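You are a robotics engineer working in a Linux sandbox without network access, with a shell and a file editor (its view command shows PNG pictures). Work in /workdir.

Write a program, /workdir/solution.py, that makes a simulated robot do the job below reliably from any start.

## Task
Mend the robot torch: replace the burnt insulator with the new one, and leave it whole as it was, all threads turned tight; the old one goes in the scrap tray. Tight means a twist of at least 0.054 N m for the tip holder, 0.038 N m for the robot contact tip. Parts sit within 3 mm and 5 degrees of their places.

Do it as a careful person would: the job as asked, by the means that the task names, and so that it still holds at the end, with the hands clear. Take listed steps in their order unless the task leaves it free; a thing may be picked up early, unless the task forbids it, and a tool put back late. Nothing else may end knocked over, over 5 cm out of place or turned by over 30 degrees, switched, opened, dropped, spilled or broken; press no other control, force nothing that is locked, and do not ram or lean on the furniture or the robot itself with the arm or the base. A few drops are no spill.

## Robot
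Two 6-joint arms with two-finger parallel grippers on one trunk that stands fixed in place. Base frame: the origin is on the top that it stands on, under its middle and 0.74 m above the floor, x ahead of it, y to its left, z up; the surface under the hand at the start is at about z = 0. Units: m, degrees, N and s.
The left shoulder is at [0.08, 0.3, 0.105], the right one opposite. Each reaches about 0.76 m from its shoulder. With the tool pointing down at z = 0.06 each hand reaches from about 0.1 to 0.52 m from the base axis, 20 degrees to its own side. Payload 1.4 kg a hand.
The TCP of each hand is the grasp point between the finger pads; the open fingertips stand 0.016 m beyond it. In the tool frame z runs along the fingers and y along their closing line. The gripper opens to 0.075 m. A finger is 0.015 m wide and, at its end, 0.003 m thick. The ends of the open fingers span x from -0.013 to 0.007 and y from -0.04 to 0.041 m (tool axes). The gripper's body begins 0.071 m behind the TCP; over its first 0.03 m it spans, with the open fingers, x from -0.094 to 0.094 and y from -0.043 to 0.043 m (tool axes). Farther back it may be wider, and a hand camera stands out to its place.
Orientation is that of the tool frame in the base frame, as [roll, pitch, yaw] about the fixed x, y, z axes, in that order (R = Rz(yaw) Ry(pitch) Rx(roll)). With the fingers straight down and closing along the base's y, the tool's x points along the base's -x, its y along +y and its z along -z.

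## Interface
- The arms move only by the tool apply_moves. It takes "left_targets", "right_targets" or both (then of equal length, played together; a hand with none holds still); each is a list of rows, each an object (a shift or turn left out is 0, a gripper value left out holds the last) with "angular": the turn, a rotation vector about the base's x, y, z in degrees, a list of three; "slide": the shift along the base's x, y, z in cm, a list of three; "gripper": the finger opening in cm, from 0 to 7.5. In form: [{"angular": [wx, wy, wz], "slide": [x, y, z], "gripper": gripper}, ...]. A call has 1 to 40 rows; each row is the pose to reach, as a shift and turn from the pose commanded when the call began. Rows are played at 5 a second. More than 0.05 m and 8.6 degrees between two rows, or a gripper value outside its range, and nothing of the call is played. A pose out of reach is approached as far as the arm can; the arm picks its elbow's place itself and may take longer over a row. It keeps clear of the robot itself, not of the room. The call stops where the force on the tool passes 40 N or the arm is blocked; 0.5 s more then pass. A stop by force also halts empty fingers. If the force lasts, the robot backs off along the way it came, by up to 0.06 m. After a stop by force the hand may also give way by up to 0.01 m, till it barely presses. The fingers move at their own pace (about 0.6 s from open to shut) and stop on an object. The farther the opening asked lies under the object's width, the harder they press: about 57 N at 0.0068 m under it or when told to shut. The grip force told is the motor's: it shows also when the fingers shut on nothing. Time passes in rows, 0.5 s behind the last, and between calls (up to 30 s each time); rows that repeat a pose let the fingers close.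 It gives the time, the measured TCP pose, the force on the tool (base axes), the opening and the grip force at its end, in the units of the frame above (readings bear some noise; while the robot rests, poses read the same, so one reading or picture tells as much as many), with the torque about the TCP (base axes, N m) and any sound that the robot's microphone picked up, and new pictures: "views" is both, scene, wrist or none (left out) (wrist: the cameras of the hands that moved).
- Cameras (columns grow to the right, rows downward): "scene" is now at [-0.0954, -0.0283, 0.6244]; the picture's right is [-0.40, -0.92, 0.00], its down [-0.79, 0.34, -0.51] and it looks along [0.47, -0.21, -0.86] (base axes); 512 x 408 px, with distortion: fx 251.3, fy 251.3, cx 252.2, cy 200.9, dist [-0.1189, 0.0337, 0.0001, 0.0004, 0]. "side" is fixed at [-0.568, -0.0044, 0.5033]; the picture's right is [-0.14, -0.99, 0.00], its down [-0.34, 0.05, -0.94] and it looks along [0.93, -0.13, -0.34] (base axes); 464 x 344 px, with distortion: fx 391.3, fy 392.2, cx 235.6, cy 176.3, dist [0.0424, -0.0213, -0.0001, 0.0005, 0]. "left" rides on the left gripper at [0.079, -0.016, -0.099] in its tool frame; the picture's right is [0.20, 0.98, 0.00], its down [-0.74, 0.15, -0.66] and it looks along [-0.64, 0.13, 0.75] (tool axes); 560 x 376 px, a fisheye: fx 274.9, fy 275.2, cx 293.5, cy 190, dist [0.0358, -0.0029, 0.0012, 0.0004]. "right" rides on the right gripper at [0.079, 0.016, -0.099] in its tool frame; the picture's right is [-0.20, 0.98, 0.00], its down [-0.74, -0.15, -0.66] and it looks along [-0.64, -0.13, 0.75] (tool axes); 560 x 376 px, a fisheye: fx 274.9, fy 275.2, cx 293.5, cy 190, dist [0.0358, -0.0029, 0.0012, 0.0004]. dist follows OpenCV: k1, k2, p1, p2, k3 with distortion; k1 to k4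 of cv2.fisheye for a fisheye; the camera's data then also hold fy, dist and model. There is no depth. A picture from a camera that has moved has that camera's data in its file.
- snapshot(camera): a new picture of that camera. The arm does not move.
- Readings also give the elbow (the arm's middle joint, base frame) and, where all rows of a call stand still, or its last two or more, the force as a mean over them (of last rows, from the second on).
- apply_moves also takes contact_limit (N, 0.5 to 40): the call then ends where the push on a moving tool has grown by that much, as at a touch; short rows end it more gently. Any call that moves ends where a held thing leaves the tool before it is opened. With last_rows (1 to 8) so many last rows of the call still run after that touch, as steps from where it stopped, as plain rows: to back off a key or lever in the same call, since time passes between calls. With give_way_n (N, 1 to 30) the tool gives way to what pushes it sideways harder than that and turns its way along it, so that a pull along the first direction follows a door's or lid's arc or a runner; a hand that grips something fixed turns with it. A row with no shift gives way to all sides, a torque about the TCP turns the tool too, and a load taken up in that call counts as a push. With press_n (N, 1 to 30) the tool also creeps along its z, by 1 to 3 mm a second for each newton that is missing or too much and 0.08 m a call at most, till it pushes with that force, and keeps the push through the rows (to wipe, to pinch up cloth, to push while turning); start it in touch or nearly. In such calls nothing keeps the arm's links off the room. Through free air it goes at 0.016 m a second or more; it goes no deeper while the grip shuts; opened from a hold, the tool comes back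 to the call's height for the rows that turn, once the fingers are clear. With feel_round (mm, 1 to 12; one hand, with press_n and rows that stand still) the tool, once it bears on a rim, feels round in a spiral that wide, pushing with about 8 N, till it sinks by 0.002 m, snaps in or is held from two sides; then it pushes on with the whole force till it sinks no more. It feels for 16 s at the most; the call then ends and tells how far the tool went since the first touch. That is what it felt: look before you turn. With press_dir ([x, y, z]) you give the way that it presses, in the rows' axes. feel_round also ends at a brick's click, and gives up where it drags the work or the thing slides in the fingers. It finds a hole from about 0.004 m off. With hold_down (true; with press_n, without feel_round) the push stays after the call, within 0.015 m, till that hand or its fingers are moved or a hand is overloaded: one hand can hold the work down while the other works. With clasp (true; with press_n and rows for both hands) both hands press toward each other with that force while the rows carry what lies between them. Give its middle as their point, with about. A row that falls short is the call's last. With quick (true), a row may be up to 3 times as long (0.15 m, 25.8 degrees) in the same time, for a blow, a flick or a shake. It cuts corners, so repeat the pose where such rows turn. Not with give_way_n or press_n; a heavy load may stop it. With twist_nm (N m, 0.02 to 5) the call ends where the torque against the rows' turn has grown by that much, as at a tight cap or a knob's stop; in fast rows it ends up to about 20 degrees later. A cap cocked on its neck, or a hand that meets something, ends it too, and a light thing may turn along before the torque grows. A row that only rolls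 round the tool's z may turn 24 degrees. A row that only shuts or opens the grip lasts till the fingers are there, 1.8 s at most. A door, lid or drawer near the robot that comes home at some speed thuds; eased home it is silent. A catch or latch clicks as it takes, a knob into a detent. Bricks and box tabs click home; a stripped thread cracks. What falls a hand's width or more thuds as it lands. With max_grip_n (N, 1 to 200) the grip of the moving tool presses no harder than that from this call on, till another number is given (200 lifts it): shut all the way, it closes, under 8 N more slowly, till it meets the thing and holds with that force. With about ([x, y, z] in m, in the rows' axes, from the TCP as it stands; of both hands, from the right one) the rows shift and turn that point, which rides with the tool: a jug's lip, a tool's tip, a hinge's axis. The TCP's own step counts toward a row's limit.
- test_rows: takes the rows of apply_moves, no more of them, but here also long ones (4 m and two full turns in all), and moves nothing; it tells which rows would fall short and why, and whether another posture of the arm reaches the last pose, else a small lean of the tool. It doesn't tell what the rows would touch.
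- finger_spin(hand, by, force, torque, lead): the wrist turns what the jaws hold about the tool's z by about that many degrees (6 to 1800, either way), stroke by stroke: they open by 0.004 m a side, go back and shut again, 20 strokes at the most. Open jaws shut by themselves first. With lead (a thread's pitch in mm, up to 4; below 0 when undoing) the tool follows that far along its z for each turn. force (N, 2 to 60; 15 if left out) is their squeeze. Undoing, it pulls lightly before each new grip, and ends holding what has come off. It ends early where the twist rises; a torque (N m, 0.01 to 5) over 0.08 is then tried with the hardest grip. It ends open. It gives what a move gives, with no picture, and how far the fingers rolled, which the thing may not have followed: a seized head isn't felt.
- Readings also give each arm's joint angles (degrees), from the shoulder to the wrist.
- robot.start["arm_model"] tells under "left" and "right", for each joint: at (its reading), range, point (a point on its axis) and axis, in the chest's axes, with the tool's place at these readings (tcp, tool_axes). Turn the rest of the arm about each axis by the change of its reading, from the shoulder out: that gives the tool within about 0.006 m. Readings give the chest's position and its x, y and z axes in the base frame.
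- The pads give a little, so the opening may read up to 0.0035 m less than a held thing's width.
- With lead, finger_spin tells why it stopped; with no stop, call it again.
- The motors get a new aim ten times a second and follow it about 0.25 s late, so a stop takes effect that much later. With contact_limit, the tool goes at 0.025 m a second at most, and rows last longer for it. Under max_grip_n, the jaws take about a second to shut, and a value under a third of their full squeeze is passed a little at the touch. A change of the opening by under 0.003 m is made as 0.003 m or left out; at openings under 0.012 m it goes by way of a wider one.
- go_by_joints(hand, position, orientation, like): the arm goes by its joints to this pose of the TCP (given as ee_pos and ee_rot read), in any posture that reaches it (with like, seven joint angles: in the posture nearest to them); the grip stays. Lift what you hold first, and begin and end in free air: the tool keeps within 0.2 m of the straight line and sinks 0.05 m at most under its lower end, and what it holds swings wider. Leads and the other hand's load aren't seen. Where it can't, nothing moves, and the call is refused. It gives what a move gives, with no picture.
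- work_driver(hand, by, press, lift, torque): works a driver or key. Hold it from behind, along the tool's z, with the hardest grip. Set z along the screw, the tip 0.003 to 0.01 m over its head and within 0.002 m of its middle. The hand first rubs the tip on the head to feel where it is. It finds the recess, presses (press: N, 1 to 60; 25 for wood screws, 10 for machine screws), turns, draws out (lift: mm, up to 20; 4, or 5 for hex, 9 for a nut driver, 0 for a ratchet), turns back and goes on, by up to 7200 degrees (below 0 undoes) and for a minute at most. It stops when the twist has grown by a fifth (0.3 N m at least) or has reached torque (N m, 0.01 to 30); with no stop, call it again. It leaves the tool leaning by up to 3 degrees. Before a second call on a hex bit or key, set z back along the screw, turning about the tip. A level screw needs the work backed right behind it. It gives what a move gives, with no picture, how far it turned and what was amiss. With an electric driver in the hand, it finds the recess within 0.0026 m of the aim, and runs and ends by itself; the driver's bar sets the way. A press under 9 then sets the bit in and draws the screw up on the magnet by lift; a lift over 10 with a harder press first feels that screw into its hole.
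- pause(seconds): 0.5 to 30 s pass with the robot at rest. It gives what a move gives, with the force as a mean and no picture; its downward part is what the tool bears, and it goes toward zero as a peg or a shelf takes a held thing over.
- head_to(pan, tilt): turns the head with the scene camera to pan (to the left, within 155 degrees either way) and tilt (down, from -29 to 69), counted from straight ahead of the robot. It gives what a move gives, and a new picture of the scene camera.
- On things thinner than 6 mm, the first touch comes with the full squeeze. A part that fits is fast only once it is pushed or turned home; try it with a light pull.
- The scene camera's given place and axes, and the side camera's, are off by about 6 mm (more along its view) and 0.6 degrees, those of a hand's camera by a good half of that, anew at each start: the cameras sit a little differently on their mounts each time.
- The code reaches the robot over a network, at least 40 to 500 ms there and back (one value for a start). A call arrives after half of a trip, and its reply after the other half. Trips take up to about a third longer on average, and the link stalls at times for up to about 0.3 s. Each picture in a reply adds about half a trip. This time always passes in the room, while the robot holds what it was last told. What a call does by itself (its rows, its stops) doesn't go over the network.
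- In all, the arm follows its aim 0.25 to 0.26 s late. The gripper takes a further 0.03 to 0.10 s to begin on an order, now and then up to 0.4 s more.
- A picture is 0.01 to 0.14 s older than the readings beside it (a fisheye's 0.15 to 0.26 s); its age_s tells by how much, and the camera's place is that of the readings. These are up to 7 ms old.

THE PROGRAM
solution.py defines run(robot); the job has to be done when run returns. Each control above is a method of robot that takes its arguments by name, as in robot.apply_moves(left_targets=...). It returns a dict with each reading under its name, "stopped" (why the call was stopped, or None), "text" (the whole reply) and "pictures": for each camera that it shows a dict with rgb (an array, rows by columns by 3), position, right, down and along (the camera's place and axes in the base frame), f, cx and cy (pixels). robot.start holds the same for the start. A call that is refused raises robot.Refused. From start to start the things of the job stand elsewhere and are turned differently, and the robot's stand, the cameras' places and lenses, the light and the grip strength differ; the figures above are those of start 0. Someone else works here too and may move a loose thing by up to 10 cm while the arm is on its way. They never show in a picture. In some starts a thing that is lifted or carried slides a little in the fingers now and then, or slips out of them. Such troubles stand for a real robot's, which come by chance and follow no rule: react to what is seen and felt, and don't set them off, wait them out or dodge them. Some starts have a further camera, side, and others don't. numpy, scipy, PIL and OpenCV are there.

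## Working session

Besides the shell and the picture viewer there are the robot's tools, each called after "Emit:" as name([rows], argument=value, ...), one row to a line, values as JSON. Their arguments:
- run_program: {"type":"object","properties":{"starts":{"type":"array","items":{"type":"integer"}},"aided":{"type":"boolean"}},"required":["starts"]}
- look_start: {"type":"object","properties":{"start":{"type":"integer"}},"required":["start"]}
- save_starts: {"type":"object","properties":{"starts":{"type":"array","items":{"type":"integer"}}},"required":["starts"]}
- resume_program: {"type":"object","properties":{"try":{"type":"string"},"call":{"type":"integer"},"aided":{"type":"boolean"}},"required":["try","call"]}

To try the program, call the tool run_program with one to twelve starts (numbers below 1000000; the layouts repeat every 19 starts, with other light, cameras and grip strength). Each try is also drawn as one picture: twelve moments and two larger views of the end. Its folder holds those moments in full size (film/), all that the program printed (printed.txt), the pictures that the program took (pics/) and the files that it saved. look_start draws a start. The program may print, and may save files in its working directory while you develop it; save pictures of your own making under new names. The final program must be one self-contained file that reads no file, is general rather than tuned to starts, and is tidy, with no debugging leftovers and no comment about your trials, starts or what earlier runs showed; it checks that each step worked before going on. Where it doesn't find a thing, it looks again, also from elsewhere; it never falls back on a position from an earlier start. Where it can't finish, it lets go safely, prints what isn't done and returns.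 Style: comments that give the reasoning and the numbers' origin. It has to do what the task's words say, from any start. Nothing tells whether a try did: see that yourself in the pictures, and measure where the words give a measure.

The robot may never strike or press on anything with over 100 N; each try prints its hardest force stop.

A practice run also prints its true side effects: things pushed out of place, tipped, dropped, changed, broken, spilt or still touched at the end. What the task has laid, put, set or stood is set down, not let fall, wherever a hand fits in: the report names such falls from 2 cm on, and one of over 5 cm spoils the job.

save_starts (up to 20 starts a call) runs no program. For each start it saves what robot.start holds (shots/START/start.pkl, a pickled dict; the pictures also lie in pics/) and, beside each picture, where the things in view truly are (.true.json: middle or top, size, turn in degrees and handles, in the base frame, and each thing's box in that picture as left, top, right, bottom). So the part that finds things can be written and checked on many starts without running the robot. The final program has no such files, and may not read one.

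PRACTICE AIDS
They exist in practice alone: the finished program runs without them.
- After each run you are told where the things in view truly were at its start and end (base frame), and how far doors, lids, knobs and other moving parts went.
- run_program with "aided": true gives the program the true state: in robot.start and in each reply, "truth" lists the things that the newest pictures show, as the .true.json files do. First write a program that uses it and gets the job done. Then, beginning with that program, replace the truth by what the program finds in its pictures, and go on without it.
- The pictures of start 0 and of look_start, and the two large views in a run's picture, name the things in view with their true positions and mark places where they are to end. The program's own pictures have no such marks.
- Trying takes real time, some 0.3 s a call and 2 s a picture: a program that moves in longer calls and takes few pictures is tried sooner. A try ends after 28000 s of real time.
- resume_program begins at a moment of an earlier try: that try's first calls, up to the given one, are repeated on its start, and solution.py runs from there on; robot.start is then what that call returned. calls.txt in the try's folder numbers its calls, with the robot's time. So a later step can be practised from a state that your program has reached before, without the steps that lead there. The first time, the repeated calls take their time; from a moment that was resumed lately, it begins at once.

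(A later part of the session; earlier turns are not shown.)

```bash
cd /workdir; cat src/a_geom.py src/b_hand.py
```

```text
import copy
import itertools

import cv2
import numpy as np
from scipy.ndimage import distance_transform_edt, gaussian_filter1d, map_coordinates
from scipy.spatial import cKDTree
from scipy.spatial.transform import Rotation

MM = 0.001
UP = np.array([0.0, 0.0, 1.0])


class Trouble(Exception):
    """A step did not work out; the message says which."""


class Astray(Trouble):
    """A part is not where it should be, in the fingers or on its place. The step can be tried again."""


# ---------------------------------------------------------------- geometry

def turn(degrees):
    """Rotation matrices of rotation vectors in degrees."""
    return Rotation.from_rotvec(np.array(degrees, float), degrees=True).as_matrix()


def turn_of(matrix):
    return Rotation.from_matrix(matrix).as_rotvec(degrees=True)


def unit(v):
    v = np.asarray(v, float)
    return v / (np.linalg.norm(v, axis=-1, keepdims=True) + 1e-12)


def norm(v):
    return float(np.linalg.norm(v))


def heading(degrees):
    return np.array([np.cos(np.radians(degrees)), np.sin(np.radians(degrees)), 0.0])


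def bearing(v):
    return float(np.degrees(np.arctan2(v[1], v[0])))


def angle_between(a, b):
    return float(np.degrees(np.arccos(np.clip(unit(a) @ unit(b), -1, 1))))


def wrap(degrees):
    return (degrees + 180.0) % 360.0 - 180.0


def at_height(point, z):
    return np.array([point[0], point[1], z])


def tool_axes(yaw, lean=0.0, toward=None):
    """Fingers down, the camera looking along `yaw`; then leant so the tips point out along `toward`."""
    toward = yaw if toward is None else toward
    return turn(heading(toward - 90) * lean) @ turn(UP * yaw) @ np.diag([-1.0, 1.0, -1.0])


class Chain:
    """An arm's nominal kinematics over its six real joints (the model's third one is a dummy)."""

    JOINTS = [0, 1, 3, 4, 5, 6]

    def __init__(self, start, side):
        model = start["arm_model"][side]
        chest, axes = np.array(start["chest position"]), np.array(start["chest axes"]).T
        self.home = np.array(model["at"])[self.JOINTS]
        self.low, self.high = np.array(model["range"])[self.JOINTS].T
        self.points = chest + np.array(model["point"])[self.JOINTS] @ axes.T
        self.axes = unit(np.array(model["axis"])[self.JOINTS] @ axes.T)
        self.tcp = chest + axes @ model["tcp"]
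        self.tool = Rotation.from_matrix(axes @ np.array(model["tool_axes"]).T).as_matrix()
        self.shift(np.eye(3), np.zeros(3))

    def shift(self, R, t):
        """Turn and shift the whole arm."""
        self.points, self.axes = self.points @ R.T + t, self.axes @ R.T
        self.tcp, self.tool = R @ self.tcp + t, R @ self.tool
        self.foot = at_height(self.points[0], 0.0)
        self._cross = np.array([np.cross(np.eye(3), a) for a in self.axes])

    def frames(self, q):
        """TCP, tool axes, and a point and the axis of each joint, for rows of joint angles."""
        a = np.radians(np.atleast_2d(q) - self.home)[:, :, None, None]
        steps = np.eye(3) + np.sin(a) * self._cross + (1 - np.cos(a)) * (self._cross @ self._cross)
        R, t = np.tile(np.eye(3), (len(a), 1, 1)), np.zeros((len(a), 3))
        points, axes = [], []
        for k in range(6):
            points.append(R @ self.points[k] + t)
            axes.append(R @ self.axes[k])
            R = R @ steps[:, k]
            t = points[-1] - R @ self.points[k]
        return R @ self.tcp + t, R @ self.tool, np.stack(points, 1), np.stack(axes, 1)

    def pose(self, q):
        p, R, _, _ = self.frames(q)
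        return (p[0], R[0]) if np.ndim(q) == 1 else (p, R)

    def jacobian(self, q):
        """Shift (m) and turn (rad) of the tool per degree of each joint."""
        p, R, points, axes = self.frames(q)
        J = np.concatenate([np.cross(axes, p[:, None] - points), axes], 2).transpose(0, 2, 1)
        return p, R, np.radians(J)

    def solve(self, p, R, seed=None):
        """Joint angles for rows of poses (Newton's method); NaN where there is no solution."""
        p = np.atleast_2d(p)
        R = np.broadcast_to(R, (len(p), 3, 3))
        if seed is None:
            # The elbow-up posture, swung toward the target and rolled like it.
            q = np.tile([0.0, 5.0, 100.0, 60.0, 90.0, 0.0], (len(p), 1))
            out = p - self.foot
            swing = np.degrees(np.arctan2(out[:, 1], out[:, 0]))
            yaw = np.degrees(np.arctan2(-R[:, 0, 1], R[:, 1, 1]))
            q[:, 0] = swing * np.sign(self.axes[0, 2])
            q[:, 5] = wrap(yaw - swing) * -np.sign(self.axes[5] @ self.tool[:, 2])
        else:
            q = np.array(np.broadcast_to(seed, (len(p), 6)), float)
        for _ in range(25):
            now_p, now_R, J = self.jacobian(q)
            miss = np.c_[p - now_p, np.radians(turn_of(R @ now_R.transpose(0, 2, 1)))]
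            solved = np.abs(miss).max(1) < 1e-6
            if solved.all():
                break
            Jt = J.transpose(0, 2, 1)
            step = np.linalg.solve(Jt @ J + 1e-10 * np.eye(6), Jt @ miss[:, :, None])[:, :, 0]
            q += step * np.minimum(1, 20 / (np.abs(step).max(1, keepdims=True) + 1e-9))
        q[~solved] = np.nan
        return q


class View:
    """One picture with its lens and its camera's pose (columns of R: right, down, along)."""

    def __init__(self, picture):
        self.rgb = np.asarray(picture["rgb"])
        self.focal = np.array([picture["f"], picture.get("fy", picture["f"])], float)
        self.centre = np.array([picture["cx"], picture["cy"]], float)
        self.dist = np.r_[picture.get("dist", []), np.zeros(5)][:5]
        self.fisheye = picture.get("model") == "fisheye"
        self.hidden = self.carried = np.zeros(self.rgb.shape[:2], bool)  # where the hand and its load are in the way
        self.p = np.array(picture["position"], float)
        self.R = Rotation.from_matrix(np.array([picture[k] for k in ("right", "down", "along")]).T).as_matrix()

    def _spread(self, angle):
        s, k = angle * angle, self.dist
        return 1 + s * (k[0] + s * (k[1] + s * (k[2] + s * k[3])))

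    def _bend(self, xy):
        k1, k2, p1, p2, k3 = self.dist
        x, y = xy[..., 0], xy[..., 1]
        s = x * x + y * y
        radial = 1 + s * (k1 + s * (k2 + s * k3))
        return np.stack([x * radial + 2 * p1 * x * y + p2 * (s + 2 * x * x),
                         y * radial + 2 * p2 * x * y + p1 * (s + 2 * y * y)], -1)

    def lens(self, local):
        """Pixels of points given in the camera's axes."""
        if self.fisheye:
            r = np.hypot(local[..., 0], local[..., 1]) + 1e-12
            angle = np.arctan2(r, local[..., 2])
            return self.centre + self.focal * local[..., :2] * (angle * self._spread(angle) / r)[..., None]
        return self.centre + self.focal * self._bend(local[..., :2] / np.maximum(local[..., 2:], 1e-3))

    def pixels(self, points):
        return self.lens((np.asarray(points, float) - self.p) @ self.R)

    def local_rays(self, pixels):
        seen = (np.asarray(pixels, float) - self.centre) / self.focal
        if self.fisheye:
            r = np.linalg.norm(seen, axis=-1, keepdims=True) + 1e-12
            angle = r
            for _ in range(8):
                angle = r / self._spread(angle)
            return np.concatenate([seen * np.sin(angle) / r, np.cos(angle)], -1)
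        xy = seen
        for _ in range(20):
            xy = xy + seen - self._bend(xy)
        return unit(np.concatenate([xy, np.ones_like(xy[..., :1])], -1))

    def rays(self, pixels):
        return self.local_rays(pixels) @ self.R.T

    def on_plane(self, pixels, z):
        """Where the rays of these pixels meet the level z."""
        rays = self.rays(pixels)
        return self.p + rays * (z - self.p[2]) / np.minimum(rays[..., 2:], -1e-3)

    def shows(self, pixels, margin=3):
        """Inside the picture and, in a fisheye, inside its image circle (about 290 px across from the middle)."""
        h, w = self.rgb.shape[:2]
        u, v = pixels[..., 0], pixels[..., 1]
        inside = (u >= margin) & (v >= margin) & (u < w - margin) & (v < h - margin)
        if self.fisheye:
            inside &= np.linalg.norm((pixels - self.centre) / self.focal, axis=-1) < 1.05
        return inside


def sample(image, pixels):
    """Bilinear values of a float image at an array of pixels; colour images give a last axis."""
    where = [pixels[..., 1], pixels[..., 0]]
    if image.ndim == 2:
        return map_coordinates(image, where, order=1, mode="nearest")
    return np.stack([map_coordinates(image[..., c], where, order=1, mode="nearest")
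                     for c in range(image.shape[2])], -1)


def peak(values, offsets):
    """Place (refined by a parabola) and height of each row's maximum."""
    k = np.clip(values.argmax(1), 1, len(offsets) - 2)
    a, b, c = (values[np.arange(len(k)), k + d] for d in (-1, 0, 1))
    shift = np.clip(0.5 * (a - c) / np.minimum(a - 2 * b + c, -1e-9), -1, 1)
    return offsets[k] + shift * (offsets[1] - offsets[0]), b


def slopes(function, x, step):
    """Value and Jacobian of a vector function by forward differences."""
    value = function(x)
    return value, np.stack([(function(x + step * e) - value) / step for e in np.eye(len(x))], -1)


# ---------------------------------------------------------------- the arm

class Hand:
    """One arm, moved in terms of its true (calibrated) pose.

    The joints rest about half a degree behind their aim, on the side that they came from, so the
    aim is led by that much in each joint's direction of travel and brought back at the end. What
    they still miss by (a load, an error in the gravity balance) is learnt from move to move.
    """

    FRICTION = np.array([0.40, 0.52, 0.52, 0.42, 0.42, 0.42])  # degrees of lag, from joint readings
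    PLAY = 0.12  # degrees by which the first joint's link trails its motor, from pictures
    MARGIN = 1.5  # degrees kept from the joints' ends, room for the lead
    # The camera's nominal place and axes (right, down, along) on the left gripper; the right is mirrored.
    CAMERA_AT = np.array([79.0, -16.4, -99.4]) * MM
    CAMERA_AXES = np.array([[0.2029, 0.9792, 0.0], [-0.7386, 0.1530, -0.6566], [-0.6430, 0.1332, 0.7542]]).T

    def __init__(self, robot, side):
        self.robot, self.side = robot, side
        self.motors = Chain(robot.start, side)  # as the robot reckons
        self.chain = Chain(robot.start, side)  # as it stands in the room
        self.offset = np.zeros(6)  # true joint angles less the motors' readings
        self.mount = np.zeros(6)  # the camera's error on the gripper: mm and degrees
        self.sag = np.zeros(6)
        self.slack = 0.0  # where the first joint stands in its play, -1 to 1
        self.motor = None
        self._read(robot.start)
        self.aim = self.motor

    def _read(self, reply):
        """Take the readings. Pose and joints are each rounded, so both go into the motor angles."""
        get = lambda name: np.array(reply[f"{self.side}_{name}"], float)
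        q = get("joint angles")[Chain.JOINTS]
        p, R, J = (a[0] for a in self.motors.jacobian(q))
        read_R = Rotation.from_euler("xyz", get("ee_rot"), degrees=True).as_matrix()
        weight = np.r_[[1 / (0.08 * MM)] * 3, [1 / np.radians(0.04)] * 3]
        miss = np.r_[get("ee_pos") - p, np.radians(turn_of(read_R @ R.T))] * weight
        A = J * weight[:, None]
        q = q + np.linalg.solve(A.T @ A + np.eye(6) / 0.04 ** 2, A.T @ miss)
        if self.motor is not None:
            self.slack = float(np.clip(self.slack + (q[0] - self.motor[0]) / self.PLAY, -1, 1))
        self.motor = q
        self.q = q - np.eye(6)[0] * self.PLAY * self.slack
        self.force, self.torque = get("contact_force"), get("torque")
        self.width = float(get("grip_width"))
        self.reply = reply

    def pose(self, q=None):
        return self.chain.pose((self.q if q is None else q) + self.offset)

    def yaw(self):
        return bearing(self.pose()[1][:, 1]) - 90

    def joints_for(self, p, R, margin=MARGIN):
        """Joint angles for rows of true poses; NaN for those out of reach."""
        q = self.chain.solve(p, R) - self.offset
        with np.errstate(invalid="ignore"):
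            q[~((q > self.chain.low + margin) & (q < self.chain.high - margin)).all(1)] = np.nan
        return q

    def reaches(self, p, R):
        return bool(np.isfinite(self.joints_for(p, R)).all())

    def leant(self, p, R):
        """R, leant outward as far as the arm needs to reach p (a steep hand reaches neither high nor far).

        Where that doesn't help, the hand gives up its own lean first.
        """
        leans = turn(np.arange(0, 45, 3.0)[:, None] * heading(bearing(p - self.chain.foot) - 90))
        Rs = np.vstack([leans @ R, leans @ tool_axes(bearing(R[:, 1]) - 90)])
        reached = np.isfinite(self.joints_for(np.tile(p, (len(Rs), 1)), Rs)[:, 0])
        return Rs[reached.argmax()]

    def camera(self, mount=None):
        """The camera's place and axes in the tool frame."""
        mount = self.mount if mount is None else mount
        flip = np.array([1.0, 1.0 if self.side == "left" else -1.0, 1.0])
        axes = Rotation.from_matrix(flip[:, None] * self.CAMERA_AXES * flip[[1, 0, 2]]).as_matrix()
        return self.CAMERA_AT * flip + mount[:3] * MM, turn(mount[3:]) @ axes

    def send(self, aims, opening=None, **options):
        """Play rows of motor aims. Returns why the robot stopped them, if it did."""
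        path = [self.aim]
        for aim in aims:
            (p0, p1), (R0, R1) = self.motors.pose(np.array([path[-1], aim]))
            parts = int(max(norm(p1 - p0) / 0.045, norm(turn_of(R1 @ R0.T)) / 8.3)) + 1  # a row's limits
            path += list(np.linspace(path[-1], aim, parts + 1)[1:])
        p, R = self.motors.pose(np.array(path))
        for first in range(0, len(path) - 1, 40):
            last = min(first + 40, len(path) - 1)
            rows = [{"slide": ((p[k] - p[first]) * 100).tolist(), "angular": turn_of(R[k] @ R[first].T).tolist()}
                    for k in range(first + 1, last + 1)]
            if opening is not None:
                rows[0]["gripper"] = float(opening * 100)
            reply = self.robot.apply_moves(**{f"{self.side}_targets": rows}, **options)
            self._read(reply)
            stopped = reply["stopped"] or ("out of reach" if "out of reach" in reply["text"] else None)
            if stopped:
                self.aim = self.motor
                return stopped
            self.aim = path[last]
        return None

    def follow(self, path, free=True, **options):
        """Run along rows of joint angles, leading each joint against its friction. `free`: touching nothing."""
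        lead, aims = np.zeros(6), []
        for before, q in zip(np.vstack([self.q, path]), path):
            lead = np.clip(lead + (q - before) / 0.07, -1, 1)
            aims.append(q + self.sag + lead * self.FRICTION)
        stopped = self.send(aims + [aims[-1], path[-1] + self.sag], **options)
        if free and not stopped:
            self.sag = np.clip(self.sag + 0.4 * (path[-1] - self.q) * (np.abs(lead) == 1), -1, 1)
        return stopped

    def line(self, p, R, step, start=None):
        """Joint angles along the straight way to a true pose, `step` metres a row; NaN where out of reach."""
        p0, R0 = self.pose() if start is None else start
        spin = turn_of(R @ R0.T)
        count = int(max(norm(p - p0) / step, norm(spin) / 7.5)) + 1
        f = np.arange(1, count + 1)[:, None] / count
        return self.joints_for(p0 + f * (p - p0), turn(f * spin) @ R0, margin=-1.0)

    def move(self, p, R, step=0.015, **options):
        path = self.line(p, R, step)
        if not np.isfinite(path).all():
            raise Trouble("a pose on the way is out of the arm's reach")
        return self.follow(path, **options)

    def settle(self, p, R, point, within=0.5 * MM, tries=6):
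        """Nudge the arm till a point of the tool is where this pose puts it. Each nudge scatters by about 0.7 mm."""
        for _ in range(tries):
            now_p, now_R = self.pose()
            miss = now_p - p + (now_R - R) @ point
            if norm(miss[:2]) < within and abs(miss[2]) < 2 * within and norm(turn_of(R @ now_R.T)) < 0.8:
                break
            self.move(p, R)
            within *= 1.1

    def grip(self, opening, force=None):
        options = {} if force is None else {"max_grip_n": force}
        self.send([self.aim], opening, **options)

    def look(self):
        """A picture from the hand's camera at rest, posed by the calibrated arm."""
        self.send([self.aim], views="wrist")
        pictures = self.reply["pictures"] or self.robot.snapshot(camera=self.side)["pictures"]
        view = View(pictures[self.side])
        view.q, view.width = self.q, self.width
        self.place(view)
        return view

    def place(self, view):
        view.tool_p, view.tool_R = self.pose(view.q)
        at, axes = self.camera()
        view.p, view.R = view.tool_p + view.tool_R @ at, view.tool_R @ axes
        view.hidden = gripper_mask(self, view, 1)
```

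```bash
cd /workdir; cat src/f_hold.py; cat dev/x.py
```

```text
# ---------------------------------------------------------------- a part in the fingers

class Hold:
    """How a part sits between the fingers: its foot and its axis in the tool frame."""

    PINCH = np.array([1.0, 0.0, 15.5]) * MM  # the middle of the fingertips' edges
    CORNER = 4.5 * MM  # how far their corners lie from it; leaning lowers one of them

    def __init__(self, part, foot, axis, sound=True):
        self.part, self.foot, self.axis = part, foot, axis
        self.sound = sound  # known well enough to put the part on the torch
        self.pinch = max((self.PINCH - foot) @ axis, 0.0)
        self.skew = turn(np.degrees(np.cross(axis, unit(axis * [1, 0, 1]))))
        upright = np.degrees(np.arctan2(-axis[0], -axis[2]))
        # The tool's lean for setting the part down. Beyond -30 or 36 degrees, each degree brings the gripper's
        # body 2.2 mm nearer the table. So the part may have to be let go tilted, or else be laid down.
        spare = self.pinch / (2.2 * MM)
        self.lean = float(np.clip(upright, -30 - spare, 36 + spare))
        if abs(upright - self.lean) > part.steady:
            self.lean = upright - 90 * np.sign(upright)
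        self.tilt = abs(upright - self.lean)

    @classmethod
    def planned(cls, part, lean, pinch=None):
        """The hold on an upright part, with the fingertips' lowest corner `pinch` above its foot."""
        axis = tool_axes(0, lean).T @ UP
        return cls(part, cls.PINCH - axis * ((pinch or part.pinch) + cls.CORNER * abs(axis[0])), axis)

    def pose(self, foot, yaw):
        """The tool's pose that stands the part on this point."""
        R = tool_axes(yaw, self.lean) @ self.skew
        return foot - R @ self.foot, R

    def points(self):
        circle = turn(np.arange(0, 360, 60.0)[:, None] * self.axis) @ [0.0, self.part.radius, 0.0]
        return np.vstack([self.foot + self.axis * z + circle for z in np.linspace(0, self.part.height, 4)])

    def as_seen(self, view):
        """The hold that a picture from the hand shows: this very one, unless the part has moved in the fingers."""
        part, pivot = self.part, self.foot + self.axis * self.pinch
        colours(view)
        view = copy.copy(view)
        view.p, view.R = view.tool_R.T @ (view.p - view.tool_p), view.tool_R.T @ view.R
        foot, axis, share = refit([view], part, self.foot, self.axis, (1, 0.4, 3), 3)
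        if share < 0.72:
            # It may have slid as far as its top, worked back between the fingers, and swung.
            moves = np.array(list(itertools.product(np.arange(-2 * MM, part.height - self.pinch, MM),
                                                    np.arange(-5 * MM, part.height / 5, MM))))
            guesses = []
            for swing, skew in itertools.product(range(-45, 46, 3), (-6, 0, 6) if part is NOZZLE else (0,)):
                turned = turn([skew, swing, 0]) @ self.axis
                shifts = moves @ [-turned, np.cross([0, 1, 0], turned)]
                guesses.append((*best_place(view, part, pivot - turned * self.pinch, shifts, turned), turned))
            fits = [refit([view], part, *guess[1:], (1.5, 0.7, 3), 3) for guess in sorted(guesses, key=lambda g: -g[0])[:8]]
            foot, axis, _ = max([(foot, axis, share + 0.2)] + fits, key=lambda fit: fit[2])
        moved, swung = norm(foot + axis * self.pinch - pivot), angle_between(axis, self.axis)
        # On a part that has not moved, the fit is off by 1 mm and 2 degrees, give or take half of that.
        if moved < 2.7 * MM and swung < 4.5:
            return self
        return Hold(part, foot, axis, self.sound and moved < 6 * MM and swung < 10)


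ON_HEXAGON = Hold.planned(HOLDER, 0, 12.5 * MM)  # the fingertips stay 3 mm above the insulator
ON_TIP = Hold.planned(HOLDER, 0, 45.5 * MM)
# ---- dev helpers: logging round the real program
import pickle, copy, time, traceback, sys
np.set_printoptions(precision=2,suppress=True,linewidth=190)
import builtins
def log(*a):
    with open('log.txt','a') as f: builtins.print(*a,file=f)
def say(*a): log('>>>',*a); builtins.print(*a)
class Rec:
    def __init__(s,robot,n=0): s._r=robot; s.n=n; s.start=robot.start; s.Refused=robot.Refused; s.last=robot.start
    def __getattr__(s,k):
        f=getattr(s._r,k)
        def g(**kw):
            r=f(**kw); s.n+=1; s.last=r
            extra=[l for l in r['text'].split('\n') if l.startswith(('heard','stopped')) or 'short' in l]
            if extra: log(f"    ![{s.n}] t={r.get('t')} {extra}")
            return r
        return g
def slim(w): return {k:v for k,v in w.__dict__.items() if k not in ('tones','colours','gradients')}
def load_views(path):
    out=[]
    for d in pickle.load(open(path,'rb')):
        v=View.__new__(View); v.carried=np.zeros(d['rgb'].shape[:2],bool); v.__dict__.update(d); out.append(v)
    return out
def truth(r,name):
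    for t in r.get('truth',[]) or []:
        if name in t['name'] and 'centre' in t: return t
PARTS={p.name:p for p in (NOZZLE,DIFFUSER,HOLDER,BURNT,FRESH)}
class Pk(pickle.Pickler):
    def persistent_id(s,o):
        if isinstance(o,Part): return 'P'+o.name
        if isinstance(o,Rec): return 'R'
        if isinstance(o,type) and o in (Job,Hand,Chain,Room,Hold,View): return 'C'+o.__name__
def unpickle(path,robot=None):
    class U(pickle.Unpickler):
        def persistent_load(s,k): return robot if k=='R' else PARTS[k[1:]] if k[0]=='P' else globals()[k[1:]]
    return U(open(path,'rb')).load()
LOG=[]; VIEWS=[]; DEV={}
def _wrap(cls,name,after):
    f=getattr(cls,name)
    def g(self,*a,**k):
        r=f(self,*a,**k); after(self,r,*a,**k); return r
    setattr(cls,name,g)
def _sent(h,r,aims,opening=None,**o):
    LOG.append(dict(n=h.robot.n,t=h.reply['t'],aim=np.array(aims[-1]),q=h.q.copy(),p=h.pose()[0],sag=h.sag.copy(),F=h.force,T=h.torque,w=h.width,o=o,opening=opening,stop=r))
_wrap(Hand,'send',_sent)
def _looked(h,v):
    v.n=h.robot.n; v.truth=h.robot.last.get('truth'); j=DEV.get('job'); v.stage=DEV.get('stage')
    v.held=None if j is None or j.hold is None else (j.hold.part.name,j.hold.lean,j.hold.foot.copy(),j.hold.axis.copy()); VIEWS.append(v)
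_wrap(Hand,'look',_looked)
def at(j): return f"[{j.robot.n}|{j.hand.reply['t']:.0f}s]"
def tt(j,part):
    t=truth(j.robot.last,{'nozzle':'nozzle','diffuser':'diffuser'}.get(part.name,part.name))
    return '' if not t else f" *{t['centre']} y{t['yaw']} t{t['tilt']}"
FITS=[]; _refit=refit
def refit(*a):
    r=_refit(*a); FITS.append(r); del FITS[:-40]; return r
_as=Hold.as_seen
def _as_seen(h,view):
    FITS.clear(); r=_as(h,view); j=DEV.get('job')
    def d(f): return f"d={(f[0]+f[1]*h.pinch-h.foot-h.axis*h.pinch)*1000} a={np.degrees(np.cross(h.axis,f[1]))[:2]} s={f[2]:.2f}"
    w=max(FITS[1:],key=lambda f:f[2],default=None)
    if j: log(f"  {at(j)} hold {h.part.name} {d(FITS[0])}"+(f" | wide {d(w)}" if w else '')+(' CHANGED' if r is not h else '')+tt(j,h.part))
    return r
Hold.as_seen=_as_seen
_wrap(Job,'height_on_torch',lambda j,r,part,view: log(f"  {at(j)} seat {part.name} dz={(FITS[-1][0][2]-part.seat)*1000:.1f} share {FITS[-1][2]:.2f}{tt(j,part)}"))
_wrap(Job,'inspect',lambda j,r,part,point,floor: log(f"  {at(j)} inspect {part.name} at {point*1000} -> "+(f"foot {j.feet[part]*1000} axis {j.axes[part]} share {max(f[2] for f in FITS[-7:]):.2f}" if r else 'no')+tt(j,part)))
_wrap(Job,'close_on',lambda j,r,part: log(f"  {at(j)} grip {part.name} w={j.hand.width*1000:.1f} lean {j.hold.lean:.1f} tilt {j.hold.tilt:.0f} yaw {wrap(j.hand.yaw()-j.outward(j.hand.pose()[0])):.0f} at {j.held_foot()*1000}"))
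_wrap(Job,'let_go',lambda j,r,foot: log(f"  {at(j)} let go at {foot*1000} r={beside(foot,j.hand.chain.foot):.2f}"))
_ins=Job.insert; _br=Job.bring; PECKS=[]
def _bring(j,foot,yaw,step=0.004,**o):
    r=_br(j,foot,yaw,step,**o)
    if step==0.0015: PECKS.append(np.r_[(turn(-UP*yaw)@(j.held_foot()-DEV['axis']))[:2],r]*1000)
    return r
def _insert(j,axis,mouth,rest,yaw):
    PECKS.clear(); DEV['axis']=axis; part=j.hold.part
    try: _ins(j,axis,mouth,rest,yaw)
    finally: log(f"  {at(j)} pecks {len(PECKS)}: "+' '.join('(%.1f %.1f %.1f)'%tuple(p) for p in PECKS)+(f" dz={(j.feet[part][2]-rest)*1000:.1f}" if part in j.feet else ''))
Job.bring=_bring; Job.insert=_insert
_wrap(Job,'twist',lambda j,r,hold,z,lag,most: log(f"  {at(j)} twist {r} lags",np.array([abs(e['aim'][5]-e['sag'][5]-e['q'][5]) for e in LOG[-8:]]).round(1)))
def _surveyed(j,r):
    t=truth(j.robot.start,'nozzle')
    log(f"  {at(j)} offset {j.hand.offset} mount {j.hand.mount} torch {j.torch*1000} {t and t['centre']} cloud {j.room.cloud and j.room.cloud.n}")
_wrap(Job,'survey',_surveyed)
_steps=Job.steps
def _logged_steps(job):
    def step(k,name,f):
        def g():
            DEV['stage']=k; DEV['job']=job
            if job.hand is not None:
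                reply,job.hand.reply=job.hand.reply,None
                with open(f'{k}.ck','wb') as o: Pk(o).dump((job.robot.n,job.__dict__))
                job.hand.reply=reply
            log(f"{k} {name} (call {job.robot.n}, real {time.time()-DEV['t0']:.0f}s)"); sys.stdout.flush()
            try: f()
            except Exception: log(''.join(l for l in traceback.format_exc().splitlines(True) if 'File' in l or l[0]!=' ')[-500:]); raise
        return name,g
    return [step(k,*s) for k,s in enumerate(_steps(job))][DEV.get('first',0):DEV.get('last',99)]
Job.steps=_logged_steps
_run=run
def run(robot):
    DEV['t0']=time.time(); robot=Rec(robot); globals()['print']=say
    if DEV.get('resume'):
        robot.n,state=unpickle('/workdir/runs/%s/%d.ck'%(DEV['resume'],DEV['first']),robot)
        def init(job,r): job.__dict__.update(state); job.hand.reply=robot.start
        Job.__init__=init
    try: _run(robot)
    finally:
        pickle.dump(LOG,open('send.pkl','wb')); pickle.dump([slim(v) for v in VIEWS],open('all.views','wb'))
        log(f"end real {time.time()-DEV['t0']:.0f}s")
```

```bash
cd /workdir; sed -n 1,400p src/g_job.py
```

```text
# ---------------------------------------------------------------- the job

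class Job:
    SPREAD = 14 * MM  # how much wider than a part the fingers open
    PITCH = 1.25 * MM  # the holder's thread, M8
    FREE = 4 * MM  # how far above its seat the holder rests when its thread is out
    NEST = 9 * MM  # the height of the holder's foot when it stands in the parked diffuser
    # Viewpoints for the calibration, round the nozzle: outward, leftward, height, yaw, lean, the lean's direction.
    # They move every joint both ways and keep the fingertips 2 cm above the nozzle.
    VIEWPOINTS = [(-0.03, 0.0, 0.19, 0, 20, 0), (-0.08, 0.06, 0.20, -35, 25, -20), (0.03, 0.09, 0.22, -70, 30, -10),
                  (0.0, 0.04, 0.185, -75, 12, 0), (-0.12, 0.0, 0.24, 0, 25, 0), (-0.10, -0.02, 0.18, 10, 5, 0),
                  (-0.08, -0.06, 0.20, 35, 25, 25), (0.0, -0.04, 0.185, 75, 12, 0), (0.03, -0.09, 0.22, 70, 30, 10),
                  (0.0, 0.0, 0.26, 0, 35, 0), (-0.04, 0.02, 0.185, -20, 35, 15), (-0.02, -0.01, 0.185, 20, 20, -20)]

    def __init__(self, robot):
        self.robot = robot
        self.room = Room()
        self.hand = self.hold = self.torch = self.tray = None
        self.feet, self.axes = {}, {}  # of the parts that are not in the hand
        self.screwed = True  # whether the holder is in its thread
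        self.flats = 0.0  # a yaw at which the fingers meet flats of the holder's hexagon

    def note(self, part, foot, axis=UP):
        """Keep where a part is. Off the torch it is one more post; on it, it makes the torch higher."""
        self.room.posts.pop(part, None)
        self.feet.pop(part, None)
        if foot is not None:
            self.feet[part], self.axes[part] = foot, axis
            if not self.on_torch(part):
                line = np.linspace(foot, foot + axis * part.height, 1 if self.stands(part) else 7)
                top = foot[2] + part.height if self.stands(part) else line[:, 2].max() + part.radius
                self.room.posts[part] = (line, part.radius, top)
        tops = [foot[2] + other.height for other, foot in self.feet.items() if self.on_torch(other)]
        self.room.posts["torch"] = (self.torch, NOZZLE.radius, max(tops + [HOLDER.mouth]))

    def on_torch(self, part):
        return self.feet[part][2] > 0.04 and beside(self.feet[part], self.torch) < 0.01

    def stands(self, part):
        return self.axes[part][2] > 0.95

    # ------------------------------------------------------------ moving about

    def outward(self, point):
        return bearing(point - self.hand.chain.foot)

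    def clearance(self, p, R, opening, ignore=(), carried=None):
        """The least gap between the hand, in any of these poses, and the room; the further below 0, the more overlap."""
        points = hand_points(opening)
        tips = points[:, 2] > -0.015  # these alone may come down to the table
        if carried is not None:
            points, tips = np.vstack([points, carried.points()]), np.r_[tips, [False] * len(carried.points())]
        points = np.atleast_2d(p)[:, None] + points @ np.reshape(R, (-1, 3, 3)).transpose(0, 2, 1)
        gaps = np.minimum(self.room.gaps(points, ignore), np.where(tips, 1.0, points[..., 2]))
        return gaps.min() if gaps.min() > 0 else -0.02 - 1e-3 * (gaps <= 0).sum(1).max()

    def way_to(self, p, R, opening):
        """Joint angles up, across and down to a pose, no higher than it takes to pass everything by 18 mm."""
        hand = self.hand
        ends = [hand.pose(), (p, R)]
        # Close to its own base the hand can't rise straight up: it slants outward as it does.
        slants = [max(0.17 - beside(a, hand.chain.foot), 0.0) * heading(self.outward(a)) for a, _ in ends]
        best_gap, best_path = 0.004, None
        for z in np.arange(max(a[2] + norm(slant) for (a, _), slant in zip(ends, slants)), 0.3, 0.015):
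            tops = [at_height(a + slant, z) for (a, _), slant in zip(ends, slants)]
            first, last = [(top, hand.leant(top, A)) for top, (_, A) in zip(tops, ends)]
            rows = max(norm(last[0] - first[0]) / 0.025, norm(turn_of(last[1] @ first[1].T)) / 7.5)
            across = np.linspace(hand.joints_for(*first)[0], hand.joints_for(*last)[0], int(rows) + 2)
            path = np.vstack([hand.line(*first, 0.02)[:-1], across, hand.line(p, R, 0.015, start=last)])
            if np.isfinite(path).all():
                gap = self.clearance(*hand.pose(across), max(hand.width, opening or 0), carried=self.hold)
                if gap > best_gap + 0.5 * MM:
                    best_gap, best_path = gap, path
                if gap > 0.018:
                    break
        return best_path

    def go(self, path, opening=None):
        """Run a free way. The soft arm can be held up without any stop by force, so its arrival is checked too."""
        hand = self.hand
        stopped = hand.follow(path, opening=opening)
        self.check_grip()
        if stopped != "out of reach" and (stopped or norm(hand.pose()[0] - hand.pose(path[-1])[0]) > 0.015):
            hand.follow(path[np.abs(path - hand.q).max(1).argmin()::-1], free=False)
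            raise Astray("the hand was held up on its way")

    def travel(self, p, R, opening=None):
        path = self.way_to(p, self.hand.leant(p, R), opening)
        if path is None:
            raise Astray("there is no clear way for the hand")
        self.go(path, opening)

    def step_back(self, rise):
        """Raise the hand."""
        p, R = self.hand.pose()
        p = p + rise * UP + max(0.17 - beside(p, self.hand.chain.foot), 0.0) * heading(self.outward(p)) * rise
        self.hand.move(p, self.hand.leant(p, R), 0.008)

    def best_yaw(self, hold, foot, rise, ignore):
        """(merit, yaw) for taking or leaving a part at this foot and `rise` above it; the merit is mostly clearance."""
        out = self.outward(foot)
        most = 105 if beside(foot, self.hand.chain.foot) > 0.14 else 60  # nearer, the wrist would meet the arm
        yaws = out + np.arange(-most, most + 1, 15.0)
        p, R = (np.array(a) for a in zip(*[hold.pose(foot, yaw) for yaw in yaws]))
        q = self.hand.joints_for(p - 3 * MM * UP, R) + self.hand.joints_for(p + rise * UP, R)
        opening = hold.part.across + self.SPREAD
        options = [(min(self.clearance(p[k], R[k], opening, ignore), 0.02) - 2e-5 * abs(yaws[k] - out), yaws[k])
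                   for k in np.flatnonzero(np.isfinite(q[:, 0]))]
        return max(options, default=(-np.inf, out))

    # ------------------------------------------------------------ looking

    def look(self):
        view = self.hand.look()
        if self.hold is not None:
            part = self.hold.part
            view.carried = silhouette(view, view.tool_p + view.tool_R @ (self.hold.foot - 0.01 * self.hold.axis),
                                      view.tool_R @ self.hold.axis, part.radius + 4 * MM, part.height + 0.015)
        return view

    def look_at(self, point, distance, aside=0.0, ignore=()):
        """A picture with the fingers pointing at a point, from about `aside` degrees off the arm's own direction."""
        hand = self.hand
        options = itertools.product((0.0, 0.03, 0.06, 0.1), range(-90, 91, 15), (8, 20, 35, -8, -25))
        for more, yaw, lean in sorted(options, key=lambda o: o[0] / 0.03 + (abs(o[1] - aside) + abs(o[2] - 8)) / 30):
            R = tool_axes(self.outward(point) + yaw, lean)
            p = point - (distance + more) * R[:, 2]
            sight_line = np.linspace(p + R @ hand.camera()[0], point, 30)
            if (self.clearance(p, R, hand.width, carried=self.hold) > 0.012 and hand.reaches(p, R)
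                    and self.room.gaps(sight_line[sight_line[:, 2] > Room.CLAMP], ignore).min(initial=1) > 0):
                path = self.way_to(p, R, None)
                if path is not None:
                    self.go(path)
                    return self.look()
        return None

    def scene(self, pan=None):
        reply = self.robot.snapshot(camera="scene") if pan is None else self.robot.head_to(pan=float(pan), tilt=60.0)
        return View(reply["pictures"]["scene"])

    def look_around(self, place):
        """Pictures from higher up: of a place from three sides, then of the table all round the arm."""
        spots = [(place, aside) for aside in (0, 75, -75)]
        spots += [(self.hand.chain.foot + 0.2 * heading(self.outward(self.torch) + swing), aside)
                  for swing, aside in ((0, 0), (40, 60), (-40, -60), (80, 0), (-80, 0))]
        for spot, aside in spots:
            view = self.look_at(at_height(spot, 0.06), 0.11, aside)
            if view is not None:
                yield view
            # The hand now stands elsewhere, so the head may see what it hid.
            yield self.scene(bearing(spot))

    def survey(self):
        """Find the torch, calibrate the arm on its side of the table, and find the new insulator and the tray."""
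        scenes = [View(self.robot.start["pictures"]["scene"])]
        pan = self.robot.start["head pan, tilt"][0]
        for swing in (0, 25, -25, 50, -50, None):
            found = part_blobs(scenes[-1], NOZZLE, NOZZLE.seat + NOZZLE.band.mean())
            if found:
                break
            if swing is None:
                raise Trouble("the torch was not found")
            scenes.append(self.scene(pan + swing))
        self.torch = at_height(found[0], 0.0)
        hand = self.hand = Hand(self.robot, "left" if self.torch[1] > 0 else "right")
        p, R = hand.pose()
        hand.move(at_height(p, 0.195), hand.leant(at_height(p, 0.205), R), opening=0.075)
        out, views = self.outward(self.torch), []
        for ahead, left, z, yaw, lean, toward in self.VIEWPOINTS:
            p = self.torch + ahead * heading(out) + left * heading(out + 90) + z * UP
            q = hand.joints_for(p, hand.leant(p, tool_axes(out + yaw, lean, out + toward)))[0]
            if np.isfinite(q).all():
                hand.follow(np.linspace(hand.q, q, int(np.abs(q - hand.q).max() / 7) + 2)[1:])
                views.append(hand.look())
                if abs(left) > 0.08:
                    scenes.append(self.scene())
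        points = calibrate(hand, views)

        # The arm's own frame is off by up to a centimetre and a degree or so: stand it by the nozzle's axis.
        foot = sight(views, NOZZLE, at_height(self.torch, NOZZLE.seat), 0.035)
        if foot is None:
            raise Trouble("the hand's camera did not find the nozzle")
        foot, axis, _ = refit(views, NOZZLE, foot, UP, (5, 5, 5), 2)
        R = turn(np.degrees(np.cross(axis, UP)))
        t = at_height(self.torch, NOZZLE.seat) - R @ foot
        hand.chain.shift(R, t)
        for view in views:
            hand.place(view)

        for part in (NOZZLE, DIFFUSER, HOLDER, BURNT):
            self.note(part, at_height(self.torch, part.seat))
        other = Hand(self.robot, "right" if hand.side == "left" else "left")
        # The robot itself: the head's pole on its foot, both arms' bases, and the idle hand.
        self.room.posts.update(pole=(np.zeros(3), 0.025, 0.7), socket=(np.zeros(3), 0.06, 0.03),
                               base=(hand.chain.foot, 0.055, 0.25), plate=(hand.chain.foot, 0.07, 0.01),
                               far_base=(other.chain.foot, 0.1, 0.4), idle=(other.pose()[0], 0.11, 0.4))
        self.room.add_points(points @ R.T + t)
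        self.room.add_views(scenes)
        self.room.add_views(views)
        for view in itertools.chain(scenes[::-1], self.look_around(self.torch)):
            if self.tray is None:
                self.tray = next(iter(blobs(view, "yellow", 0.012, TRAY_AREA)), None)
            if FRESH not in self.feet:
                self.note(FRESH, next((at_height(p, 0.0) for p in part_blobs(view, FRESH, FRESH.band.mean())), None))
            if self.tray is not None and FRESH in self.feet:
                return
        raise Trouble("the tray was not found" if self.tray is None else "the new insulator was not found")

    def leads(self, view, part, near):
        """Places within reach where a picture shows a part's colour, other parts aside; the nearest come first."""
        taken = view.carried
        for other, (feet, radius, top) in self.room.posts.items():
            if other is not part and (other == "torch" or other in self.feet):
                taken = taken | silhouette(view, feet * [1, 1, 0], UP, radius, top)
        # Its colour is higher up if it stands than if it lies; the height between suits both.
        points = part_blobs(view, part, (part.band.mean() + part.across / 2) / 2)
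        return sorted((p for p in points if not looked_up(view, taken, p) and 0.06 < beside(p, self.hand.chain.foot) < 0.58),
                      key=lambda p: beside(p, near))

    def inspect(self, part, point, floor):
        """Look closely from two sides for a part whose colour may be at a point. Returns the pictures if it is found."""
        views = []
        self.note(part, at_height(point, floor))
        for aside in (-30, 30):
            view = self.look_at(at_height(point, floor + part.height), 0.045, aside, (part,))
            if view is None:
                return None
            views.append(view)
            foot = sight([view], part, at_height(point, floor), 0.014)
            leads = [foot + part.band.mean() * UP] if foot is not None else self.leads(view, part, point)
            if not leads:
                return None
            if beside(leads[0], point) > 0.04 and len(views) == 1:
                self.note(part, at_height(leads[0], floor))
            point = leads[0]
        pose = find_pose(views, part, point, floor)
        if pose is None:
            return None
        foot, axis = pose
        # The two views tell the height to about 2 mm; where it is that near the expected one, that is the better guess.
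        above = foot[2] - floor if axis[2] > 0.95 else foot[2] + axis[2] * part.lying_pinch - part.across / 2
        if above < 4 * MM:
            ray = views[-1].p - foot - axis * part.band.mean()
            foot = foot - ray * above / ray[2]
        self.note(part, foot, axis)
        self.room.add_views(views, part)
        return views

    def locate(self, part):
        """Find a loose part, standing or lying: where it was, else anywhere. Returns close pictures of it."""
        last = self.feet[part]
        middle = last + self.axes[part] * part.band.mean()
        floor = last[2] if self.stands(part) else 0.0
        if beside(last, self.torch) < 0.03:
            # Lost over the torch, it may have dropped onto it.
            z = self.height_on_torch(part, self.look_at(at_height(self.torch, part.seat + part.height + 0.01), 0.045))
            if z is not None:
                self.note(part, at_height(self.torch, z))
                return []
        tried = []
        for point in itertools.chain([middle], (p for view in self.look_around(middle) for p in self.leads(view, part, middle))):
            if sum(beside(point, other) < 0.03 for other in tried) < 2 and len(tried) < 16:
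                tried.append(point)
                views = self.inspect(part, point, floor)
                if views is not None:
                    return views
        raise Trouble(f"the {part.name} was not found")

    def height_on_torch(self, part, view):
        """The height of a part's foot on the torch's axis, as a picture shows it; None if it isn't there."""
        if view is None:
            return None
        foot = best_place(view, part, at_height(self.torch, part.seat), np.arange(-3, 24, 0.5)[:, None] * MM * UP)[1]
        foot, _, share = refit([view], part, foot, UP, (0.4, 0.4, 3))
        return foot[2] if share > 0.35 else None

    def sits(self, part, rest):
        """Whether a part on the torch is down to its rest; in doubt, a second look from aside decides.

        Pictures of well seated parts read from 1 mm low to 2.7 mm high; a nozzle short of its catch is 5 mm high.
        """
        z = self.height_on_torch(part, self.look())
        if z is None or z > rest + 3.3 * MM:
            z = self.height_on_torch(part, self.look_at(at_height(self.torch, rest + part.height), 0.035, 45, ("torch",)))
        if z is None:
            self.note(part, self.torch)
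            raise Astray(f"the {part.name} is not on the torch")
        self.note(part, at_height(self.torch, z if z > rest + 3.3 * MM else rest))
        return z <= rest + 3.3 * MM

    # ------------------------------------------------------------ taking

    def check_grip(self):
        if self.hold is not None and self.hand.width < 0.4 * self.hold.part.across:
            part, below = self.hold.part, at_height(self.held_foot(), 0.0)
            self.hold = None
            self.note(part, below)
            raise Astray(f"the {part.name} left the fingers")

    def check_hold(self):
        """Look at the part in the fingers. If it has slid, all that was planned for it is void. Returns the picture."""
        view, before = self.look(), self.hold
        self.check_grip()
        self.hold = before.as_seen(view)
        if self.hold is not before:
            raise Astray(f"the {before.part.name} has slid in the fingers")
        return view

    def held_foot(self):
        p, R = self.hand.pose()
        return p + R @ self.hold.foot

    def delivers(self, hold):
        """Whether the arm, with this hold, reaches high enough over the torch or far enough over the tray."""
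        goal = at_height(self.torch, hold.part.over + 0.012)
        if hold.part is BURNT:
            goal = at_height(self.tray + 0.02 * heading(self.outward(self.tray)), 0.055)
        return self.hand.reaches(*hold.pose(goal, self.outward(goal)))

    def standing_grasp(self, part, to_carry):
        """The tool's pose on an upright part: clear of its neighbours and, if it can be, fit to deliver the part."""
        foot, options = self.feet[part], []
        ignore = ("torch",) if self.on_torch(part) else (part, DIFFUSER) if part is HOLDER else (part,)
        rise = part.over + 0.008 - foot[2] if self.on_torch(part) and to_carry else 0.02
        for lean in (6, 10, 14, 18, 24, 31, 38, -5, -15, -23, -31):
            hold = Hold.planned(part, lean)
            merit, yaw = self.best_yaw(hold, foot, rise, ignore)
            # A hold that can't deliver costs a detour by a free place, which is still better than a tight squeeze.
            detour = 0.017 * (to_carry and not self.delivers(hold))
            options.append((merit - 1e-4 * abs(lean) - detour, hold.pose(foot, yaw)))
        return max(options, key=lambda option: option[0])

    def lying_grasp(self, part):
        """The tool's pose across a lying part, leant so that a quarter turn of the wrist can stand the part up."""
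        foot, axis, options = self.feet[part], self.axes[part], []
        if part.height < 2 * part.radius:
            ends = [(foot, axis), (foot + axis * part.height, -axis)]  # a ring stands on either end
        else:
            ends = [(foot, axis)]
        for (end, along), about, lean in itertools.product(ends, (0, 180), range(-40, 41, 5)):
            R = tool_axes(bearing(axis) + about, lean)
            # The fingertips reach past the axis, but stay 1 mm above the ground.
            past = min(4 * MM, part.across / 2 - MM - Hold.CORNER * abs(np.sin(np.radians(lean))))
            p = foot + axis * part.lying_pinch - past * UP - R @ Hold.PINCH
            if self.hand.reaches(np.array([p, p + 0.025 * UP]), R):
                hold = Hold(part, R.T @ (end - p), R.T @ along)
                room = min(self.clearance(p, R, part.across + self.SPREAD, (part,)), 0.01)
                options.append((room - 1.5e-4 * hold.tilt - 5e-5 * abs(hold.lean) * (hold.tilt < 45), (p, R), end, along))
        merit, pose, end, along = max(options, key=lambda option: option[0], default=(-np.inf, None, foot, axis))
        self.note(part, end, along)
        return merit, pose

    def reach_for(self, part, views=(), to_carry=True):
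        """Bring the open fingers round a part. A last picture from just above it, with `views`, sets the aim."""
        hand = self.hand
        merit, pose = self.standing_grasp(part, to_carry) if self.stands(part) else self.lying_grasp(part)
        if merit == -np.inf:
            raise Trouble(f"the {part.name} is out of the arm's reach")
        (p, R), foot, axis = pose, self.feet[part], self.axes[part]
        self.travel(p + 0.015 * UP, R, opening=part.across + self.SPREAD)
        if views:
            view = self.look()
            if self.stands(part):
                sightings = [(v, sight([v], part, foot, 4 * MM)) for v in (*views, view)]
                there = sightings[-1][1] is not None
                new = intersect([s for s in sightings if s[1] is not None], foot[2]) if there else foot, UP
            else:
                guess = best_place(view, part, foot, square_of_shifts(4 * MM, 0.7 * MM), axis)[1]
                *new, share = refit([view], part, guess, axis, (2, 2, 0.6), 2)
                there = share > 0.35
            if not there:
                raise Astray(f"the {part.name} has been moved")
            self.note(part, *new)
            p = p + new[0] - foot + (new[1] - axis) * part.lying_pinch
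        if hand.move(p, R, 0.005, contact_limit=10) and hand.pose()[0][2] > p[2] + 3 * MM:
            self.step_back(0.015)
            raise Astray(f"the fingers met something on their way to the {part.name}")
        hand.settle(p, R, Hold.PINCH, 0.7 * MM)

    def close_on(self, part):
        """Shut the fingers on a part, and work out its place in them from where the arm has come to rest."""
        hand = self.hand
        hand.grip(0.0, part.squeeze)
        if not -3.5 * MM < hand.width - part.across < 2 * MM:
            hand.grip(max(hand.width, part.across) + self.SPREAD)
            raise Astray(f"the fingers did not close on the {part.name}")
        p, R = hand.pose()
        # The fingers centre the part between them.
        foot, axis = R.T @ (self.feet[part] - p) * [1, 0, 1], unit(R.T @ self.axes[part] * [1, 0, 1])
        self.hold = Hold(part, foot, axis, self.stands(part))
        self.note(part, None)

    def bring(self, foot, yaw, step=0.004, **options):
        """Move the held part's foot to a point. Returns how far above it the foot has stayed."""
        R = self.hand.leant(*self.hold.pose(foot, yaw))
        self.hand.move(foot - R @ self.hold.foot, R, step, **options)
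        self.check_grip()
        return self.held_foot()[2] - foot[2]
```

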